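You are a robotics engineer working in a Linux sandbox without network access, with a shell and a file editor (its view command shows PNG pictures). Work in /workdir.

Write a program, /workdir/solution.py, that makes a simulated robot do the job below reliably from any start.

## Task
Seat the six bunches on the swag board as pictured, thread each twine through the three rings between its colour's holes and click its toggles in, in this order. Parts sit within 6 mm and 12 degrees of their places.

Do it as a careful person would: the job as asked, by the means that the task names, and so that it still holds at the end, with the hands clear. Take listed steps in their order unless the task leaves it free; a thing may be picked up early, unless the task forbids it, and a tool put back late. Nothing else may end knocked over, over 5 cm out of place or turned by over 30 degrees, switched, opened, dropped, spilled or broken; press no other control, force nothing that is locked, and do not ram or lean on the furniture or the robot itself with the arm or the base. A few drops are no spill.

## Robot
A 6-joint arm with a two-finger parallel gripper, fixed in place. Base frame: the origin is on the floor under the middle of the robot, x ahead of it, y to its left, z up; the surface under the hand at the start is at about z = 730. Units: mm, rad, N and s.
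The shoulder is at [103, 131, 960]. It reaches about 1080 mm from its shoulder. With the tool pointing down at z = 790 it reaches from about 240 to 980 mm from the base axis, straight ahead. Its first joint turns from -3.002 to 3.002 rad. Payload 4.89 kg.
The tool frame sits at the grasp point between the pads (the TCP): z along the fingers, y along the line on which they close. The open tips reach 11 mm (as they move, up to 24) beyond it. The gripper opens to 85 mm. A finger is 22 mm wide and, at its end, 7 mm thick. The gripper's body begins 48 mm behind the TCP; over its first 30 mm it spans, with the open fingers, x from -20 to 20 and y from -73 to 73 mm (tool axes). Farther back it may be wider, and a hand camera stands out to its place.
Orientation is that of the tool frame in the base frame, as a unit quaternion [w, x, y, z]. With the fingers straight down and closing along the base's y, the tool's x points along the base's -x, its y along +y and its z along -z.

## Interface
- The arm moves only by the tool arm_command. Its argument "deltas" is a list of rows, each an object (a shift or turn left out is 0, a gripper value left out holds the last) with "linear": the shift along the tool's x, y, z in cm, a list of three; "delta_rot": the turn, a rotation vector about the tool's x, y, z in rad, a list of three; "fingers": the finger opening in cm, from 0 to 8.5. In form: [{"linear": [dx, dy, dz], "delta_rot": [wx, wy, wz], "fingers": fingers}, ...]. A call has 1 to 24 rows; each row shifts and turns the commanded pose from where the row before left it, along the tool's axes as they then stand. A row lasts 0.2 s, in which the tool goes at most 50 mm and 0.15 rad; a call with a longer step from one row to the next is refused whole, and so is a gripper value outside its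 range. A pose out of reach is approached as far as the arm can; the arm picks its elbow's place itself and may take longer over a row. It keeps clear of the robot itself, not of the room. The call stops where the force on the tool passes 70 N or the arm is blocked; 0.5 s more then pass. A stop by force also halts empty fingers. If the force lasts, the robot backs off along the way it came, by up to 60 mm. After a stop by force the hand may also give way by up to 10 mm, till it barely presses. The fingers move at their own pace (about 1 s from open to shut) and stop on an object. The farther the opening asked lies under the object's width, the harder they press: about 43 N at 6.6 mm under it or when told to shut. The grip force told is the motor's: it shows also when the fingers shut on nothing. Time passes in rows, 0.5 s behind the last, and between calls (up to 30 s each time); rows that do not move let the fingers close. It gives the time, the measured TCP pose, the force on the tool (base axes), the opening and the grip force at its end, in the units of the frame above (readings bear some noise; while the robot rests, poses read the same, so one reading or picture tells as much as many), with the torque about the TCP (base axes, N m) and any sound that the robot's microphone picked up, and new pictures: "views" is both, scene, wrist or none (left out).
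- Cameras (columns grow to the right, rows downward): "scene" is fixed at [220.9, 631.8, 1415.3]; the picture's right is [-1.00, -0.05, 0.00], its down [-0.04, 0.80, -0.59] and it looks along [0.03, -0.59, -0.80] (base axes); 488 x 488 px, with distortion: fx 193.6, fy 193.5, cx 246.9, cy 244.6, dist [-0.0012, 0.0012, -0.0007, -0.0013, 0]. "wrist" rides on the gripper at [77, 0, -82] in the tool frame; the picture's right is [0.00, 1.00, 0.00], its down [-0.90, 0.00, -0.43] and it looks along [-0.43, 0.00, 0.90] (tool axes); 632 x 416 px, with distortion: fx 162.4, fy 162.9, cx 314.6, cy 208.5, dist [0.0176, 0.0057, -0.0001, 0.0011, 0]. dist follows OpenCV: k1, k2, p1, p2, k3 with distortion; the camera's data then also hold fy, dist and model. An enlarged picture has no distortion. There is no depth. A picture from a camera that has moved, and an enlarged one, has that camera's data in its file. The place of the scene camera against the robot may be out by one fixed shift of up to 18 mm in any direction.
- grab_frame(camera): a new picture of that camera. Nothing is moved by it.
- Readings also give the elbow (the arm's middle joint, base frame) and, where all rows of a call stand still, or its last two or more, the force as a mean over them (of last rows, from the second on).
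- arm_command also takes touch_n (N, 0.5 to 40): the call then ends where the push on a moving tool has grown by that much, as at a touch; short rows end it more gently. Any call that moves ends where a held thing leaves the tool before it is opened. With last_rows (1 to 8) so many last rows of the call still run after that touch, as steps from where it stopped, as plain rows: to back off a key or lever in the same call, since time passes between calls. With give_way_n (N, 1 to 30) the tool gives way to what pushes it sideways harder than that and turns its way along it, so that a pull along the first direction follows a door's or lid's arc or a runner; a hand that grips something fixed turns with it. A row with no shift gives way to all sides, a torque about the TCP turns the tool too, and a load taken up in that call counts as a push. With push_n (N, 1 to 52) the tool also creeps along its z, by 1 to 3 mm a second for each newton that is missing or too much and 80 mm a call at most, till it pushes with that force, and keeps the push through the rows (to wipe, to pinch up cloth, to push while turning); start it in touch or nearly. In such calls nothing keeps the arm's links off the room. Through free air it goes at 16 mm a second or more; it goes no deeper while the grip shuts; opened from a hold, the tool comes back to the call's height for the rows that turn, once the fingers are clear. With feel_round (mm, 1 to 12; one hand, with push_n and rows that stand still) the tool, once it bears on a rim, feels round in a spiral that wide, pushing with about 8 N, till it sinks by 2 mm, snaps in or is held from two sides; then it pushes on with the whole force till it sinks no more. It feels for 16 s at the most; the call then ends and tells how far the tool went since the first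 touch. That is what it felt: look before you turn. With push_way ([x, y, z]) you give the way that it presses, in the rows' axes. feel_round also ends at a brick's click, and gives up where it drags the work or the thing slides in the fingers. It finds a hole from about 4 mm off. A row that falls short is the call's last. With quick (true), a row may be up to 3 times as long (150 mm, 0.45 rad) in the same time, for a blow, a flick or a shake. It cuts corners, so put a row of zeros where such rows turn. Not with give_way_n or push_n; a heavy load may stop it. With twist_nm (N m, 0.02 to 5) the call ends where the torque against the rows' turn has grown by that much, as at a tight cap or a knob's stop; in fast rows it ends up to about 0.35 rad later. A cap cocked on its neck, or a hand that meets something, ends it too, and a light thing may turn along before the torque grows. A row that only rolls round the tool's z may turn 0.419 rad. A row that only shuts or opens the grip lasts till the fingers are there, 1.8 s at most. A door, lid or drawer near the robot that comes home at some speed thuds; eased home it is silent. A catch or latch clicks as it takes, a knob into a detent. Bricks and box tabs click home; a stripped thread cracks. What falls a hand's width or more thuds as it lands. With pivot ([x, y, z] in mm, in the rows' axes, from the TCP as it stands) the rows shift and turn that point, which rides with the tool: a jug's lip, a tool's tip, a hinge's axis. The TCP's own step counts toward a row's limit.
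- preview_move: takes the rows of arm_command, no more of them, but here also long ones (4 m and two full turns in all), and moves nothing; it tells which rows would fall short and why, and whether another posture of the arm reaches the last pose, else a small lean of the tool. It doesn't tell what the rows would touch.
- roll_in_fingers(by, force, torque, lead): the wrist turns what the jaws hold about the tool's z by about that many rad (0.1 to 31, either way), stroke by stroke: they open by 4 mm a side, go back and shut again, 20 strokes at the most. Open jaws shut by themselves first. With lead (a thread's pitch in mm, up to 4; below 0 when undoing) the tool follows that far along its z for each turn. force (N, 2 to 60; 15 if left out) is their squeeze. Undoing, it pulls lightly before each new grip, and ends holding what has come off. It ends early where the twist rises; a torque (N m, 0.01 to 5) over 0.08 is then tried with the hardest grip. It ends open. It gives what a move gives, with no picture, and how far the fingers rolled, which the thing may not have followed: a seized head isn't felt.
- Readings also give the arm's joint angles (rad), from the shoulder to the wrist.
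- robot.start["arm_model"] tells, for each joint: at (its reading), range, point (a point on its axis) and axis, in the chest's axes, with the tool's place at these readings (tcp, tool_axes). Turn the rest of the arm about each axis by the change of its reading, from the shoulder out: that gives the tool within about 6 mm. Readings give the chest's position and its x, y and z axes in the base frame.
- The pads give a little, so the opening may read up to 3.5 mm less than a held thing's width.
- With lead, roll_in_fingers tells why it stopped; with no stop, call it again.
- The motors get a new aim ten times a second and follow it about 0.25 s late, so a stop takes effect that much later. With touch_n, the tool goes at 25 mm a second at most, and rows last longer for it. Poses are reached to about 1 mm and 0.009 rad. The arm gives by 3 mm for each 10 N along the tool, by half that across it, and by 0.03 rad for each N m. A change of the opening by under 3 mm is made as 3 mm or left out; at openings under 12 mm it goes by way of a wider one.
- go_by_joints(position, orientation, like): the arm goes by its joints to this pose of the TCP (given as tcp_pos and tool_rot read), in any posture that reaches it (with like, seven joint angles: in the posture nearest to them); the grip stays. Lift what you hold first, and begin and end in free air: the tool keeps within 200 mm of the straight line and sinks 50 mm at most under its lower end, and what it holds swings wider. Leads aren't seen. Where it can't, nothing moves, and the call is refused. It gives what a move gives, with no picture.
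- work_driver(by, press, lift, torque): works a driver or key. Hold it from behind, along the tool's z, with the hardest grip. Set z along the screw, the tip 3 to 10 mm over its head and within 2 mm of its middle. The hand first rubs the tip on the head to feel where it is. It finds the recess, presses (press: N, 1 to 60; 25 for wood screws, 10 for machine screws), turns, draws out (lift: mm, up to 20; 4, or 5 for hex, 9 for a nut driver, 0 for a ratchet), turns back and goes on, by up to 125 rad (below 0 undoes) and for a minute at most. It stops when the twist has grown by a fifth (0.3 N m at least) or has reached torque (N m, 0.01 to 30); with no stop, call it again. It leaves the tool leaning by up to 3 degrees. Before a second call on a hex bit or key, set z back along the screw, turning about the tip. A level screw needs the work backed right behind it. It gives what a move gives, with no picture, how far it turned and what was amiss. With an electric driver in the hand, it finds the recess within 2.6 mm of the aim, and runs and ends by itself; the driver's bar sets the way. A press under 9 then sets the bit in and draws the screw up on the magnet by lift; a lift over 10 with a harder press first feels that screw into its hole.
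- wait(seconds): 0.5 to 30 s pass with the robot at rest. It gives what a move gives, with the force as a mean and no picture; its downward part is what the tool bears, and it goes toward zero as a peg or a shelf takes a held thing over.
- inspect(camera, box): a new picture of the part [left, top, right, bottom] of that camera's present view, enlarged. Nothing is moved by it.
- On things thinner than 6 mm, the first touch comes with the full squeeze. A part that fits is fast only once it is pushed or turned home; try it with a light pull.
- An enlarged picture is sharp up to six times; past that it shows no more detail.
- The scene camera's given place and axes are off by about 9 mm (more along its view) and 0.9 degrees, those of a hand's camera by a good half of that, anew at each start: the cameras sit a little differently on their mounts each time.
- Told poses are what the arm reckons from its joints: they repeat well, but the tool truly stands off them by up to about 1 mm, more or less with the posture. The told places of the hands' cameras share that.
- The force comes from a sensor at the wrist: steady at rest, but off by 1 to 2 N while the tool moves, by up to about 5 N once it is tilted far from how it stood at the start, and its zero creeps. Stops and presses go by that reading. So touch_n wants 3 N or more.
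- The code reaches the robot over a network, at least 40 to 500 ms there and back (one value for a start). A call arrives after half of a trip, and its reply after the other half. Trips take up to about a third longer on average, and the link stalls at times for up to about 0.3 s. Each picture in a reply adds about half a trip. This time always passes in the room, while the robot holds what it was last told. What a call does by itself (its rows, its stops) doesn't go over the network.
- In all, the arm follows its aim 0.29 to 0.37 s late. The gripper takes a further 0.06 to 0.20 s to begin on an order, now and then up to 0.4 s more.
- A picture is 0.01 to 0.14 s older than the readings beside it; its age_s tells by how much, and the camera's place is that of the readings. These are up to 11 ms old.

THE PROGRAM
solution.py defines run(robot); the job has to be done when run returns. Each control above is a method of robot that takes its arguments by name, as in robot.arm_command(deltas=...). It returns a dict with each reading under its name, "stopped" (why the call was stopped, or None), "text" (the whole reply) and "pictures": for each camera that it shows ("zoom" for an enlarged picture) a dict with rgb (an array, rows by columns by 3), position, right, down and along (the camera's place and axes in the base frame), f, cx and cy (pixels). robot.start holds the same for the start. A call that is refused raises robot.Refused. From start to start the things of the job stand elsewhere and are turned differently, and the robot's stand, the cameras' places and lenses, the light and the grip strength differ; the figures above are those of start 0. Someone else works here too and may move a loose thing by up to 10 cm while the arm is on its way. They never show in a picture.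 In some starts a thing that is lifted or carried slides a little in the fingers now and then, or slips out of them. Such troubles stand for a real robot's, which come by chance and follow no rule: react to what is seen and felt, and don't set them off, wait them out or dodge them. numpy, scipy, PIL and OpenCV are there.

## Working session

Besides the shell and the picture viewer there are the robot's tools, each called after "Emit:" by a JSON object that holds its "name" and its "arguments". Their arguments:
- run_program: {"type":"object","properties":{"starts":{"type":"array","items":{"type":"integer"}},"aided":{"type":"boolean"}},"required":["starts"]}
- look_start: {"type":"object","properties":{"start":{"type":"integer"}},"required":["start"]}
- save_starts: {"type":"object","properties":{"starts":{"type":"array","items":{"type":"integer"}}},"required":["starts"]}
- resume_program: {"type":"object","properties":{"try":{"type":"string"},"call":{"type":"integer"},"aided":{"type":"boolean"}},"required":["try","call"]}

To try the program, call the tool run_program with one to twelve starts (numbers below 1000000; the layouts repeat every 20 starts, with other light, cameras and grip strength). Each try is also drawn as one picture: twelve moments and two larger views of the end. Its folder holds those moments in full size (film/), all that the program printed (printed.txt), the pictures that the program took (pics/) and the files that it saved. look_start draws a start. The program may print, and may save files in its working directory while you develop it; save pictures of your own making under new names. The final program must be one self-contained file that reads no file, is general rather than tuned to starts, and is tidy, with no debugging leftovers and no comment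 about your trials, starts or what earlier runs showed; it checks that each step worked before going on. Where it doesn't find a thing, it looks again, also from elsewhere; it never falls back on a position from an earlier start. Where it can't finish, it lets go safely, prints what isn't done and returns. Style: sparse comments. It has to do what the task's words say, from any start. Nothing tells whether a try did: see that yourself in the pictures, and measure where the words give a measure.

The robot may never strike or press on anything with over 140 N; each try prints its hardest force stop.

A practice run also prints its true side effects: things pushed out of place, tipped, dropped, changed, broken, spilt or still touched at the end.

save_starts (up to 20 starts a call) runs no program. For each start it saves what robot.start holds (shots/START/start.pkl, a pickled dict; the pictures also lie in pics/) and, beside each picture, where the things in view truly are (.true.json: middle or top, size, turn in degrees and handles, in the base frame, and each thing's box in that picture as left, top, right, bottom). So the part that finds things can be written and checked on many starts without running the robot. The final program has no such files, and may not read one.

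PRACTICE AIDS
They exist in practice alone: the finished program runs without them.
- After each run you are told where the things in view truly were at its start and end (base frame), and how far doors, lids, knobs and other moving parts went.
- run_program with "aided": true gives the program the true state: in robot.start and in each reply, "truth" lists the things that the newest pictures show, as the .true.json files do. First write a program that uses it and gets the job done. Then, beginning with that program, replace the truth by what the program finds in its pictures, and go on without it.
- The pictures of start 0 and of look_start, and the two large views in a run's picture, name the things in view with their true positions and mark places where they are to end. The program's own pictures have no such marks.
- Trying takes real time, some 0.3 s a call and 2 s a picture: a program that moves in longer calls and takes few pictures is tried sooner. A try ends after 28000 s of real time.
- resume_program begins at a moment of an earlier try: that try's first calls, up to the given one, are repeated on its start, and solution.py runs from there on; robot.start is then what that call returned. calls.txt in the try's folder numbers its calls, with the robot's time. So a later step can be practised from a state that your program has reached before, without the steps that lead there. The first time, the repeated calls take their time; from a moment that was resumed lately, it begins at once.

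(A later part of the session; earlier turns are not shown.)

```bash
cd /workdir && ls -la . src dev && cat src/a_core.py src/b_board.py
```

```text
.:
total 76
drwxr-xr-x  8 agent agent  4096 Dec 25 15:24 .
drwxr-xr-x 22 root  root   4096 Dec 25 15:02 ..
drwxr-xr-x  2 agent agent  4096 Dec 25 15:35 dev
drwxr-xr-x  2 agent agent  4096 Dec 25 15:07 pics
drwxr-xr-x 14 agent agent  4096 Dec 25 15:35 runs
drwxr-xr-x 42 agent agent  4096 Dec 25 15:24 shots
-rw-r--r--  1 agent agent 41466 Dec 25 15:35 solution.py
drwxr-xr-x  2 agent agent  4096 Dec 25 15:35 src
drwxr-xr-x  3 agent agent  4096 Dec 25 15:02 start0

dev:
total 76
drwxr-xr-x 2 agent agent 4096 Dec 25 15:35 .
drwxr-xr-x 8 agent agent 4096 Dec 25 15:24 ..
-rw-r--r-- 1 agent agent 3186 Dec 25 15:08 base.py
-rw-r--r-- 1 agent agent 3089 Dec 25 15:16 base2.py
-rw-r--r-- 1 agent agent 2470 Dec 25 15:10 cal0.py
-rw-r--r-- 1 agent agent 1287 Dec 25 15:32 data.py
-rw-r--r-- 1 agent agent 1075 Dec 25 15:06 e1.py
-rw-r--r-- 1 agent agent 1956 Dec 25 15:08 e2.py
-rw-r--r-- 1 agent agent 1025 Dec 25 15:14 e3.py
-rw-r--r-- 1 agent agent  880 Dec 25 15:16 e4.py
-rw-r--r-- 1 agent agent 2150 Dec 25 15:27 e5.py
-rw-r--r-- 1 agent agent 3684 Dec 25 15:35 e6.py
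-rw-r--r-- 1 agent agent 2528 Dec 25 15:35 hook.py
-rw-r--r-- 1 agent agent 2173 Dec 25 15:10 meas.py
-rw-r--r-- 1 agent agent 1613 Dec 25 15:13 meas2.py
-rw-r--r-- 1 agent agent  755 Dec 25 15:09 mont.py
-rw-r--r-- 1 agent agent  807 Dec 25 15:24 t_board.py
-rw-r--r-- 1 agent agent 2120 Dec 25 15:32 t_bunch.py
-rw-r--r-- 1 agent agent  256 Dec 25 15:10 x3.npy

src:
total 52
drwxr-xr-x 2 agent agent 4096 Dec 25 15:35 .
drwxr-xr-x 8 agent agent 4096 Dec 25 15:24 ..
-rw-r--r-- 1 agent agent 6540 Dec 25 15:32 a_core.py
-rw-r--r-- 1 agent agent 5397 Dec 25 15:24 b_board.py
-rw-r--r-- 1 agent agent 7409 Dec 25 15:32 c_bunch.py
-rw-r--r-- 1 agent agent 6596 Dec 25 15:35 d_toggle.py
-rw-r--r-- 1 agent agent 7190 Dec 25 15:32 e_arm.py
-rw-r--r-- 1 agent agent 2122 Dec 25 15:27 f_locate.py
"""Seat six bunches on the swag board, thread both twines and click their toggles in.

Work is done in the board's frame, in mm: u along the board toward the blue end,
v toward the rail with the holes, z up from the board's face.
"""
from functools import cached_property

import cv2
import numpy as np
from scipy import ndimage
from scipy.optimize import least_squares
from scipy.spatial.transform import Rotation

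BOARD_HALF = (410.0, 180.0)
BOARD_THICKNESS = 11.0
TABLE_HEIGHT = 730.0
RAIL_TOP = 16.0
RAIL_EDGE = 141.4
# Boxes as (u0, u1, v0, v1, top): the rail with the holes, the rail with the notches.
RAILS = ((-380.0, 380.0, RAIL_EDGE, 174.0, RAIL_TOP), (-320.0, 320.0, 90.0, 100.0, 13.0))
HOLE_V = 158.0
HOLES = (("red", -345.0), ("red", -28.0), ("blue", 28.0), ("blue", 345.0))
DISC_RADIUS = 12.4
SLOTS = (-275.0, -185.0, -95.0, 95.0, 185.0, 275.0)
SEAT_V = 128.0
RING_RADIUS, RING_TUBE, RING_HEIGHT = 15.5, 2.6, 18.2

TIP = 24.0
FINGER_HALF_WIDTH, FINGER_THICKNESS = 11.0, 7.0
CAMERA_IN_TOOL = np.array([77.0, 0.0, -82.0])
UP = np.array([0.0, 0.0, 1.0])


class Failed(Exception):
    pass


def vec(*values):
    return np.array(values, float)


def unit(v):
    return v / np.linalg.norm(v)


def turn(rotvec):
    return cv2.Rodrigues(np.asarray(rotvec, float))[0]


def rotvec_of(matrix):
    return Rotation.from_matrix(matrix).as_rotvec()


def rot_x(angle):
    return turn((angle, 0, 0))


def rot_y(angle):
    return turn((0, angle, 0))


def rot_z(angle):
    return turn((0, 0, angle))


def wrap(angle):
    return (angle + np.pi) % (2 * np.pi) - np.pi


def heading(direction):
    return float(np.arctan2(direction[1], direction[0]))


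def pointing_down(yaw, tilt=0.0, roll=0.0):
    """Tool axes with the camera's side toward yaw; a positive tilt swings the tips to that side."""
    return rot_z(yaw) @ np.diag([1.0, -1.0, -1.0]) @ rot_x(roll) @ rot_y(tilt)


class Frame:
    """A level frame within the robot's base frame."""

    def __init__(self, origin=(0, 0, 0), yaw=0.0):
        self.origin, self.yaw, self.axes = np.array(origin, float), yaw, rot_z(yaw)

    def from_base(self, points):
        return (np.asarray(points, float) - self.origin) @ self.axes

    def to_base(self, points):
        return np.asarray(points, float) @ self.axes.T + self.origin


class View:
    """A picture with its camera's pose in a frame, corrected by the camera's mounting error."""

    def __init__(self, picture, frame, mount=np.zeros(6), hand=()):
        self.picture, self.rgb, self.hand = picture, picture["rgb"], hand
        told = np.array([picture["right"], picture["down"], picture["along"]], float).T
        left, _, right = np.linalg.svd(told)
        told = left @ right
        self.eye = frame.from_base(picture["position"] + told @ mount[:3])
        self.axes = frame.axes.T @ told @ turn(mount[3:])
        self.f = picture["f"]
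        self.centre = vec(picture["cx"], picture["cy"])
        self.dist = picture.get("dist")

    def project(self, points):
        local = (np.asarray(points, float) - self.eye) @ self.axes
        flat = local[..., :2] / np.maximum(local[..., 2:], 1e-3)
        if self.dist is not None:
            r2 = np.minimum((flat ** 2).sum(-1, keepdims=True), 9.0)
            flat = flat * (1 + self.dist[0] * r2 + self.dist[1] * r2 ** 2)
        return self.centre + self.f * flat

    def rays(self, pixels):
        flat = (np.asarray(pixels, float) - self.centre) / self.f
        return np.concatenate([flat, np.ones_like(flat[..., :1])], -1) @ self.axes.T

    def on_level(self, pixels, z):
        rays = self.rays(pixels)
        return self.eye + rays * (z - self.eye[2]) / rays[..., 2:]

    def on_plane(self, pixels, point, normal):
        rays = self.rays(pixels)
        return self.eye + rays * ((point - self.eye) @ normal) / (rays @ normal)[..., None]

    def shows(self, pixels, margin=1):
        height, width = self.rgb.shape[:2]
        x, y = pixels[..., 0], pixels[..., 1]
        return (x >= margin) & (y >= margin) & (x < width - 1 - margin) & (y < height - 1 - margin)

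    def scale_at(self, point):
        """Pixels to the millimetre."""
        return self.f / max((point - self.eye) @ self.axes[:, 2], 1.0)

    @cached_property
    def logs(self):
        return np.log(cv2.GaussianBlur(self.rgb.astype(np.float32), (0, 0), 0.9) + 6)

    @cached_property
    def free(self):
        """1 where the hand does not hide the scene."""
        return 1 - self.covered_by(self.hand)

    def covered_by(self, solids):
        mask = np.zeros(self.rgb.shape[:2], np.uint8)
        for corners in solids:
            cv2.fillConvexPoly(mask, cv2.convexHull(np.int32(np.round(np.clip(self.project(corners), -9999, 9999)))), 1)
        return np.float32(mask)

    @cached_property
    def edges(self):
        """Thin edges as (cos, sin) of twice their normal's angle, weighted by how distinct they are."""
        red, green, blue = np.moveaxis(cv2.GaussianBlur(self.logs, (0, 0), 0.8), -1, 0)
        layers = np.dstack([0.3 * red + 0.5 * green + 0.2 * blue, 2 * (red - green), 1.5 * (green - blue)])
        dx, dy = cv2.Sobel(layers, -1, 1, 0) / 8, cv2.Sobel(layers, -1, 0, 1) / 8
        xx, yy, xy = (dx * dx).sum(-1), (dy * dy).sum(-1), (dx * dy).sum(-1)
        size, angle = np.sqrt(xx + yy), 0.5 * np.arctan2(2 * xy, xx - yy)
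        pixels = np.stack(np.meshgrid(np.arange(size.shape[1]), np.arange(size.shape[0])), -1)
        across = np.stack([np.cos(angle), np.sin(angle)], -1)
        crest = (size >= self.sample(size, pixels + across)) & (size >= self.sample(size, pixels - across))
        weight = crest * size ** 2 / (size ** 2 + (1.5 * np.median(size) + 0.006) ** 2)
        weight *= cv2.erode(self.free, np.ones((5, 5)))
        return np.float32(np.dstack([weight * np.cos(2 * angle), weight * np.sin(2 * angle)]))

    def sample(self, image, pixels):
        flat = np.clip(pixels.reshape(-1, 2), -9, 9999).astype(np.float32)
        padded = np.pad(flat, ((0, -len(flat) % 1024), (0, 0))).reshape(-1, 1024, 2)
        values = cv2.remap(image, padded, None, cv2.INTER_LINEAR, borderMode=cv2.BORDER_REPLICATE)
        return values.reshape(-1, *image.shape[2:])[:len(flat)].reshape(pixels.shape[:-1] + image.shape[2:])


def box_corners(xs, ys, zs):
    return vec(*[(x, y, z) for x in xs for y in ys for z in zs])


def level_grid(low, high, cell, z):
    x, y = np.meshgrid(np.arange(low[0], high[0], cell), np.arange(low[1], high[1], cell))
    return np.stack([x, y, np.full_like(x, z, dtype=float)], -1)


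# ---------------------------------------------------------------- finding the board

def board_guesses(views):
    """Likely frames of the board: a pale wooden oblong with the blue table all round it."""
    cell, reach = 10.0, 1300.0
    z = TABLE_HEIGHT + BOARD_THICKNESS
    grid = level_grid((-reach, -reach), (reach, reach), cell, z)
    inside, around = np.zeros((2,) + grid.shape[:2], np.float32)
    for view in views:
        pixels = view.project(grid)
        red, green, blue = np.moveaxis(view.sample(view.logs, pixels), -1, 0)
        seen = view.shows(pixels) & (np.maximum(red, blue) > np.log(55))
        wood = (red - blue > 0.2) & (red - green < 0.3)
        table = (blue - red > 0.25) & (blue - green > 0.12)
        inside += seen * (wood - 2.0 * table - 0.2 * ~wood)
        around += seen * (table - 1.0 * wood - 0.3 * ~table)
    window = level_grid((-550, -550), (551, 551), cell, 0)
    guesses = []
    for yaw in np.radians(np.arange(0, 180, 3)):
        beyond = (np.abs((window @ rot_z(yaw))[..., :2]) - BOARD_HALF).max(-1)
        score = (cv2.filter2D(inside, -1, np.float32(beyond < 0), borderType=cv2.BORDER_CONSTANT)
                 + cv2.filter2D(around, -1, np.float32((beyond > 5) & (beyond < 75)), borderType=cv2.BORDER_CONSTANT))
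        score[np.linalg.norm(grid[..., :2], axis=-1) > 950] = -np.inf
        best = np.unravel_index(score.argmax(), score.shape)
        facing = yaw if grid[best] @ rot_z(yaw)[:, 1] < 0 else yaw + np.pi
        guesses.append((score[best], Frame(grid[best], wrap(facing))))
    distinct = []
    for _, frame in sorted(guesses, key=lambda guess: -guess[0]):
        if all(np.linalg.norm(frame.origin - other.origin) > 150 or abs(wrap(frame.yaw - other.yaw)) > 0.4
               for other in distinct):
            distinct.append(frame)
    return distinct[:3]


def dye(view, colour):
    """How strongly each pixel leans to a twine's colour; wood lies well under zero."""
    red, green, blue = np.moveaxis(view.logs, -1, 0)
    if colour == "blue":
        return blue - 0.5 * (red + green) - 0.12
    return red + 0.9 * blue - 1.9 * green - 0.36


def find_discs(view, colour):
    """The coloured discs round the holes, each as (middle, pixels on its rim)."""
    strength = dye(view, colour)
    outlines, _ = cv2.findContours(np.uint8(strength > 0), cv2.RETR_LIST, cv2.CHAIN_APPROX_NONE)
    angles = np.linspace(0, 2 * np.pi, 48, endpoint=False)
    spokes = np.stack([np.cos(angles), np.sin(angles), 0 * angles], -1)
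    radii = np.linspace(DISC_RADIUS - 3.5, DISC_RADIUS + 3.0, 40)
    discs = []
    for outline in outlines:
        pixels = outline[:, 0].astype(float)
        if len(pixels) < 16 or not view.shows(pixels).all():
            continue
        rim = view.on_level(pixels, RAIL_TOP)
        middle = (rim.min(0) + rim.max(0)) / 2
        spread = np.linalg.norm(rim - middle, axis=1)
        if abs(spread.mean() - DISC_RADIUS) > 2.5 or spread.std() > 1.3:
            continue
        profile = view.sample(strength, view.project(middle + spokes[:, None] * radii[:, None]))
        inner, outer = profile[:, :5].mean(1, keepdims=True), profile[:, -4:].mean(1, keepdims=True)
        share = np.clip((profile - outer) / np.maximum(inner - outer, 1e-3), 0, 1).mean(1)
        edge = middle + spokes * (radii[0] + share * (radii[-1] - radii[0]))[:, None]
        discs.append((middle, view.project(edge)))
    return discs


def hole_place(index):
    return vec(HOLES[index][1], HOLE_V, RAIL_TOP)


def frame_from_discs(views, frame):
    """The board's frame from three or more of its four discs, or None."""
    found = {colour: [middle for view in views for middle, _ in find_discs(view, colour)]
             for colour in ("red", "blue")}
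    best = (2, 0.0, None)
    for first, second in ((0, 2), (0, 3), (1, 3)):
        for red in found["red"]:
            for blue in found["blue"]:
                span = HOLES[second][1] - HOLES[first][1]
                misfit = abs(np.linalg.norm(blue - red) / span - 1)
                if misfit > 0.07:
                    continue
                along = (blue - red) / span
                middle = red - along * HOLES[first][1]
                count = sum(any(np.linalg.norm(middle + along * u - other) < 14 for other in found[colour])
                            for colour, u in HOLES)
                if (count, -misfit) > best[:2]:
                    yaw = heading(along)
                    origin = middle - rot_z(yaw) @ vec(0, HOLE_V, RAIL_TOP)
                    best = (count, -misfit, Frame(frame.to_base(origin), frame.yaw + yaw))
    return best[2]


def calibrate(sightings, frame):
    """The board's frame and the camera's mounting error that best explain (picture, hole, rim) sightings."""
    def unpack(x):
        return Frame(frame.origin + x[6:9], frame.yaw + x[9]), x[:6]

    def misfits(x):
        trial, mount = unpack(x)
        rims = [np.linalg.norm(View(picture, trial, mount).on_level(rim, RAIL_TOP) - hole_place(hole), axis=1)
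                for picture, hole, rim in sightings]
        return np.concatenate([np.concatenate(rims) - x[10], x[:3] / 20, x[3:6] * 5])

    fit = least_squares(misfits, np.r_[np.zeros(10), DISC_RADIUS], loss="soft_l1", f_scale=0.4,
                        x_scale=[1, 1, 1, 0.01, 0.01, 0.01, 1, 1, 1, 0.01, 1])
    return (*unpack(fit.x), float(np.median(np.abs(fit.fun))))
```

```bash
cd /workdir && cat src/c_bunch.py src/d_toggle.py
```

```text
# ---------------------------------------------------------------- seeing the bunches

# Brightness, red over green and blue over green, as logarithms relative to the board.
LEAVES = {"teal": (-0.3, -0.62, 0.21), "white": (-0.1, -0.17, 0.2), "red": (-1.3, 0.9, 0.2),
          "green": (-0.25, -0.42, -0.26), "purple": (-0.7, 0.2, 0.85), "black": (-0.8, -0.29, 0.25)}
BACKGROUNDS = ((-0.1, 0.0, 0.0), (-0.7, 0.0, 0.0), (-0.35, 0.22, -0.1), (-0.45, -0.38, 0.5), (-0.3, -0.7, 0.85))
LEAF_OFFSET = vec(-88.0, 0.0, -6.0)


def spin(roll, pitch, yaw):
    """Axes for arrays of angles; x heads toward yaw and rises by pitch."""
    return Rotation.from_euler("xyz", np.stack([roll, -pitch, yaw], -1)).as_matrix()


class Part:
    """A rigid thing: place is (u, v, z, roll, pitch, yaw), and its x axis leads to the ring or the pin."""

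    def __init__(self, place, score=0.0):
        self.place, self.score = np.array(place, float), score
        self.middle, self.axes = self.place[:3], spin(*self.place[3:])
        self.roll, self.pitch, self.yaw = self.place[3:]
        self.axis = self.axes[:, 0]

    def at(self, points):
        return self.middle + np.asarray(points, float) @ self.axes.T

    def carried(self, before, after):
        roll, pitch, yaw = Rotation.from_matrix(after.axes @ before.axes.T @ self.axes).as_euler("xyz")
        return Part((*after.from_tool(before.to_tool(self.middle)), roll, -pitch, yaw), self.score)


def search(score, starts, spread, rounds, count=160):
    """Climb to the best of score(places) by sampling ever more closely round the best places so far."""
    random = np.random.default_rng(0)
    places = np.atleast_2d(starts)
    for shrink in np.geomspace(1, 0.12, rounds):
        drawn = places[random.integers(len(places), size=count)]
        drawn = drawn + shrink * spread * random.normal(size=drawn.shape) * (random.random(drawn.shape) < 0.6)
        pool = np.vstack([places, places.mean(0), drawn])
        scores = score(pool)
        order = np.argsort(-scores)[:8]
        places = pool[order]
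    return places[0], float(scores[order[0]])


def bunch_tubes():
    """Ring, collar and stem as tube sections (middle, direction, radius), about the ring's middle."""
    tubes = [(RING_RADIUS * vec(np.cos(a), 0, np.sin(a)), vec(-np.sin(a), 0, np.cos(a)), RING_TUBE)
             for a in np.radians(np.arange(-165, 166, 10))]
    tubes += [(vec(x, 0, -8.7), vec(1, 0, 0), 8.6) for x in np.linspace(-23.8, -19.4, 5)]
    tubes += [(vec(x, 0, -8.7), vec(1, 0, 0), 5.9) for x in np.linspace(-53, -31, 14)]
    tubes += [(vec(x, 7.4 * np.sin(a), 7.4 * np.cos(a) - 8.7), vec(0, np.cos(a), -np.sin(a)), 0.0)
              for x in (-26.4, -17.2) for a in np.radians((-50, -30, 30, 50))]
    return [np.array(column) for column in zip(*tubes)]


BUNCH_TUBES = bunch_tubes()


def bunch_outline(view, places):
    """Pixels on the outline of a bunch at each of the places, and the outline's directions."""
    middles, directions, radii = BUNCH_TUBES
    axes = spin(*places[:, 3:].T).transpose(0, 2, 1)
    middles, directions = places[:, None, :3] + middles @ axes, directions @ axes
    aside = np.cross(directions, middles - view.eye)
    aside *= radii[:, None] / np.linalg.norm(aside, axis=-1, keepdims=True)
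    runs = view.project(middles + directions) - view.project(middles)
    return view.project(np.hstack([middles + aside, middles - aside])), np.hstack([runs, runs])


def edge_match(views, near, blur):
    """A score for places of a bunch: how well its outline lies on edges, blurred by that many mm."""
    fields = []
    for view in views:
        sigma = max(blur * view.scale_at(near), 0.8)
        fields.append(cv2.GaussianBlur(view.edges, (0, 0), sigma) * sigma * 2.5)

    def score(places):
        total = 0
        for view, field in zip(views, fields):
            pixels, runs = bunch_outline(view, places)
            found = view.sample(field, pixels) * view.shows(pixels)[..., None]
            x, y = runs[..., 0], runs[..., 1]
            agree = (found[..., 0] * (y * y - x * x) - found[..., 1] * 2 * x * y) / (x * x + y * y + 1e-6)
            total = total + np.clip(agree, -0.3, 1.0).mean(1)
        return total / len(views)
    return score


def fit_bunch(views, guess, reach=4.0, level=False):
    """Refine a bunch's place; level keeps its height and lean as they are."""
    place, loose = guess.place, vec(1, 1, 0, 0, 0, 1) if level else vec(1, 1, 0.7, 2.0, 0.7, 1)
    for blur in [blur for blur in (3.0, 1.4, 0.6) if blur < reach]:
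        spread = min(reach, 2.2 * blur) * vec(1, 1, 1, 0.025, 0.025, 0.025) * loose
        place, score = search(edge_match(views, guess.middle, blur), place, spread, 7)
    return Part(place, score)


def bunch_round_leaves(view, leaves):
    """Likely places of the bunch whose leaves lie at that spot."""
    yaws, back, aside = np.meshgrid(np.radians(np.arange(-180, 180, 3)), np.arange(70, 108, 3.0),
                                    np.arange(-9, 10, 3.0), indexing="ij")
    zero = 0 * yaws
    places = np.stack([leaves[0] + back * np.cos(yaws) - aside * np.sin(yaws),
                       leaves[1] + back * np.sin(yaws) + aside * np.cos(yaws),
                       zero + RING_HEIGHT, zero, zero, yaws], -1).reshape(len(yaws), -1, 6)
    score = edge_match([view], leaves, 1.4)
    scores = np.array([score(row) for row in places])
    best = scores.max(1)
    peaks = np.nonzero(best == ndimage.maximum_filter1d(best, 7, mode="wrap"))[0]
    fits = [fit_bunch([view], Part(places[i, scores[i].argmax()]), 2.5, level=True)
            for i in peaks[np.argsort(-best[peaks])[:3]]]
    return sorted(fits, key=lambda part: -part.score)


def tones(logs):
    return np.stack([logs[..., 1], logs[..., 0] - logs[..., 1], logs[..., 2] - logs[..., 1]], -1)


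def board_tone(view):
    pixels = view.project(level_grid((-400, -175), (400, 135), 4, 0))
    seen = tones(view.sample(view.logs, pixels)[view.shows(pixels) & (view.sample(view.free, pixels) > 0.5)])
    wood = seen[(seen[:, 2] < -0.12) & (seen[:, 1] > 0) & (seen[:, 1] < 0.33)]
    return np.median(wood, 0) if len(wood) > 50 else vec(5.1, 0.15, -0.32)


def leaf_kinds(tone):
    """For each tone relative to the board: its index in LEAVES, or a higher one."""
    kinds = vec(*LEAVES.values(), *BACKGROUNDS)
    return (((tone[..., None, :] - kinds) * vec(0.22, 1, 1)) ** 2).sum(-1).argmin(-1)


def find_leaves(views, name, low=(-520, -290), high=(520, 200)):
    """Spots where leaves of that colour lie, best first, each as (share of a disc they fill, spot)."""
    cell = 2.0
    grid = level_grid(low, high, cell, RING_HEIGHT + LEAF_OFFSET[2])
    votes, seen = np.zeros((2,) + grid.shape[:2], np.float32)
    for view in views:
        pixels = view.project(grid)
        shown = view.shows(pixels) * view.sample(view.free, pixels)
        tone = tones(view.sample(view.logs, pixels)) - board_tone(view)
        light = np.float32(tone[..., 0])
        rough = cv2.GaussianBlur(np.abs(light - cv2.medianBlur(light, 5)), (0, 0), 2)
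        votes += shown * (leaf_kinds(tone) == list(LEAVES).index(name)) * np.clip(rough / 0.03 - 0.3, 0, 1)
        seen += shown
    filled = cv2.GaussianBlur(votes / np.maximum(seen, 1), (0, 0), 15 / cell)
    peaks = (filled == ndimage.maximum_filter(filled, 25)) & (filled > 0.16)
    return sorted(zip(filled[peaks], grid[peaks]), key=lambda peak: -peak[0])


# ---------------------------------------------------------------- seeing the toggles

# Along a toggle's axis: where the twine enters, where the taper ends, the face, the end of the pin.
REAR, SHOULDER, FACE, PIN_END = -16.0, -9.7, 14.6, 25.0
TOGGLE_FLAT, TOGGLE_RIDGE, PIN_RADIUS = 6.5, 7.5, 3.0


def prism(*sections):
    return vec(*[(x, radius * np.sin(a), radius * np.cos(a)) for x, radius in sections
                 for a in np.radians(np.arange(0, 360, 60))])


TOGGLE_BODY = prism((REAR, 4.0), (SHOULDER, TOGGLE_RIDGE), (FACE, TOGGLE_RIDGE))
COMPASS = vec(*[(np.cos(a), np.sin(a)) for a in np.radians(np.arange(0, 360, 12))])


def ring_solids(rings, tube):
    solids = []
    for ring in rings:
        middles = ring.at([RING_RADIUS * vec(np.cos(a), 0, np.sin(a)) for a in np.radians(np.arange(0, 361, 20))])
        ball = tube * np.vstack([np.eye(3), -np.eye(3), box_corners(*[(-0.58, 0.58)] * 3)])
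        solids += [np.vstack([a + ball, b + ball]) for a, b in zip(middles, middles[1:])]
    return solids


def twine_colour(view, colour):
    """From -1 to 1: whether each pixel has the twine's colour and is not the table."""
    evidence = np.clip(dye(view, colour) / 0.1, -1, 1)
    if colour == "blue":
        pixels = np.stack(np.meshgrid(*[np.arange(size) for size in view.rgb.shape[1::-1]]), -1)
        outside = (np.abs(view.on_level(pixels, 0)[..., :2]) > vec(*BOARD_HALF) - 2).any(-1)
        tone = tones(view.logs) - board_tone(view)
        evidence[outside] = np.clip((tone[..., 2] - 0.3 * tone[..., 1] - 0.83) / 0.08, -1, 1)[outside]
    return evidence


def toggle_evidence(view, colour, rings):
    """Like twine_colour, but neutral on the discs and where a ring or the hand may hide a toggle."""
    evidence = twine_colour(view, colour)
    circle = (DISC_RADIUS + 1.2) * np.c_[COMPASS, np.zeros(len(COMPASS))]
    discs = view.covered_by([hole_place(i) + circle for i, hole in enumerate(HOLES)
                             if hole[0] == colour and view.shows(view.project(hole_place(i)), -150)])
    near = [ring for ring in rings if view.shows(view.project(ring.middle), -150)]
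    hidden = np.maximum(view.covered_by(ring_solids(near, RING_TUBE + 1.0)), 1 - view.free)
    return np.float32(np.where(evidence > 0, evidence * (1 - discs), evidence * (1 - hidden)))


def silhouette_sum(view, running_sum, places, corners):
    """The sum of an image over the outline of a convex solid, from the image's running sum along its rows."""
    pixels = view.project(places[:, None, :3] + corners @ spin(*places[:, 3:].T).transpose(0, 2, 1))
    outline = np.take_along_axis(pixels, (pixels @ COMPASS.T).argmax(1)[..., None], 1)
    sides = np.roll(outline, -1, 1) - outline
    points = outline[:, :, None] + sides[:, :, None] * ((np.arange(10) + 0.5) / 10)[:, None]
    return (view.sample(running_sum, points - vec(0.5, 0)).mean(-1) * sides[..., 1]).sum(1)


class ToggleMatch:
    """A score for places of a toggle: the area of its colour that it covers less that of other colours."""

    def __init__(self, views, colour, rings, near):
        self.views, self.near = views, near
        self.evidence = [toggle_evidence(view, colour, rings) for view in views]
        for image in self.evidence:
            image[[0, -1]] = 0
        self.sums = [np.cumsum(image, 1) for image in self.evidence]
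        self.coloured = [np.cumsum(np.maximum(image, 0), 1) for image in self.evidence]
        self.plain = [np.cumsum(np.minimum(image, 0), 1) for image in self.evidence]

    def area(self, images, places, corners=TOGGLE_BODY):
        return np.array([silhouette_sum(view, image, places, corners) / view.scale_at(self.near) ** 2
                         for view, image in zip(self.views, images)])

    def __call__(self, places):
        lowest = places[:, 2] + np.minimum(SHOULDER * np.sin(places[:, 4]), FACE * np.sin(places[:, 4]))
        sunk = np.maximum(5.3 * np.cos(places[:, 4]) - lowest, 0)
        return self.area(self.sums, places).mean(0) - 30 * sunk

    def quality(self, place):
        """Near 1 if every view shows the toggle's colour all over the toggle."""
        places = np.array([place])
        coloured, plain = self.area(self.coloured, places), self.area(self.plain, places)
        return float(((coloured + plain) / np.maximum(coloured - plain, 150)).min())

    def sense(self, place):
        """Above 0 if the twine leaves the toggle at its rear, below 0 if at its pin."""
        places = np.array([place])
        twine, pin = prism((REAR - 1, 2.5), (REAR - 7, 3.5)), prism((FACE + 3, 2.5), (FACE + 9, 3.5))
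        return float((self.area(self.coloured, places, twine) - self.area(self.coloured, places, pin)).mean())


def fit_toggle(match, starts, reach=4.0, loose=(1, 1, 1, 1, 1, 1)):
    spread = vec(1, 1, 1, 0.12, 0.06, 0.06) * loose
    place, _ = search(match, starts, reach * spread, 9, 120)
    place, _ = search(match, place, 0.8 * spread, 8, 100)
    return Part(place, match.quality(place))


def toggle_spots(view, colour, rings, z=TOGGLE_FLAT):
    """Where a view shows patches of that colour which are too thick for twine, thickest first."""
    thickness = cv2.distanceTransform(np.uint8(toggle_evidence(view, colour, rings) > 0.3), cv2.DIST_L2, 5)
    rows, columns = np.nonzero(thickness > 1.5)
    spots = view.on_level(np.c_[columns, rows], z)
    radii = thickness[rows, columns] * ((spots - view.eye) @ view.axes[:, 2]) / view.f
    found = []
    while len(radii) and radii.max() > 3.0 and len(found) < 12:
        around = np.linalg.norm(spots - spots[radii.argmax()], axis=1) < 22
        found.append(np.average(spots[around], axis=0, weights=radii[around] ** 3))
        spots, radii = spots[~around], radii[~around]
    return found


def toggle_at_spot(views, colour, rings, spot):
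    """The toggle near a spot seen in the first view, whatever its height and direction."""
    match = ToggleMatch(views, colour, rings, spot)
    ray = (views[0].eye - spot) / (views[0].eye - spot)[2]
    places = vec(*[(*(spot + ray * (z - spot[2]) + along * vec(np.cos(yaw), np.sin(yaw), 0)), 0, pitch, yaw)
                   for z, pitch in ((6.5, 0), (12, -0.4), (12, 0.4), (17, -0.8), (17, 0.8), (21, 0), (31, -1.5))
                   for yaw in np.radians(np.arange(0, 360, 15)) for along in (-7, 0, 7)])
    first = fit_toggle(match, places[np.argmax(match(places))])
    second = fit_toggle(match, (*first.at((FACE + REAR, 0, 0)), -first.roll, -first.pitch, first.yaw + np.pi), 2.0)
    return max(first, second, key=lambda part: match(part.place[None])[0] + 2 * match.sense(part.place))
```

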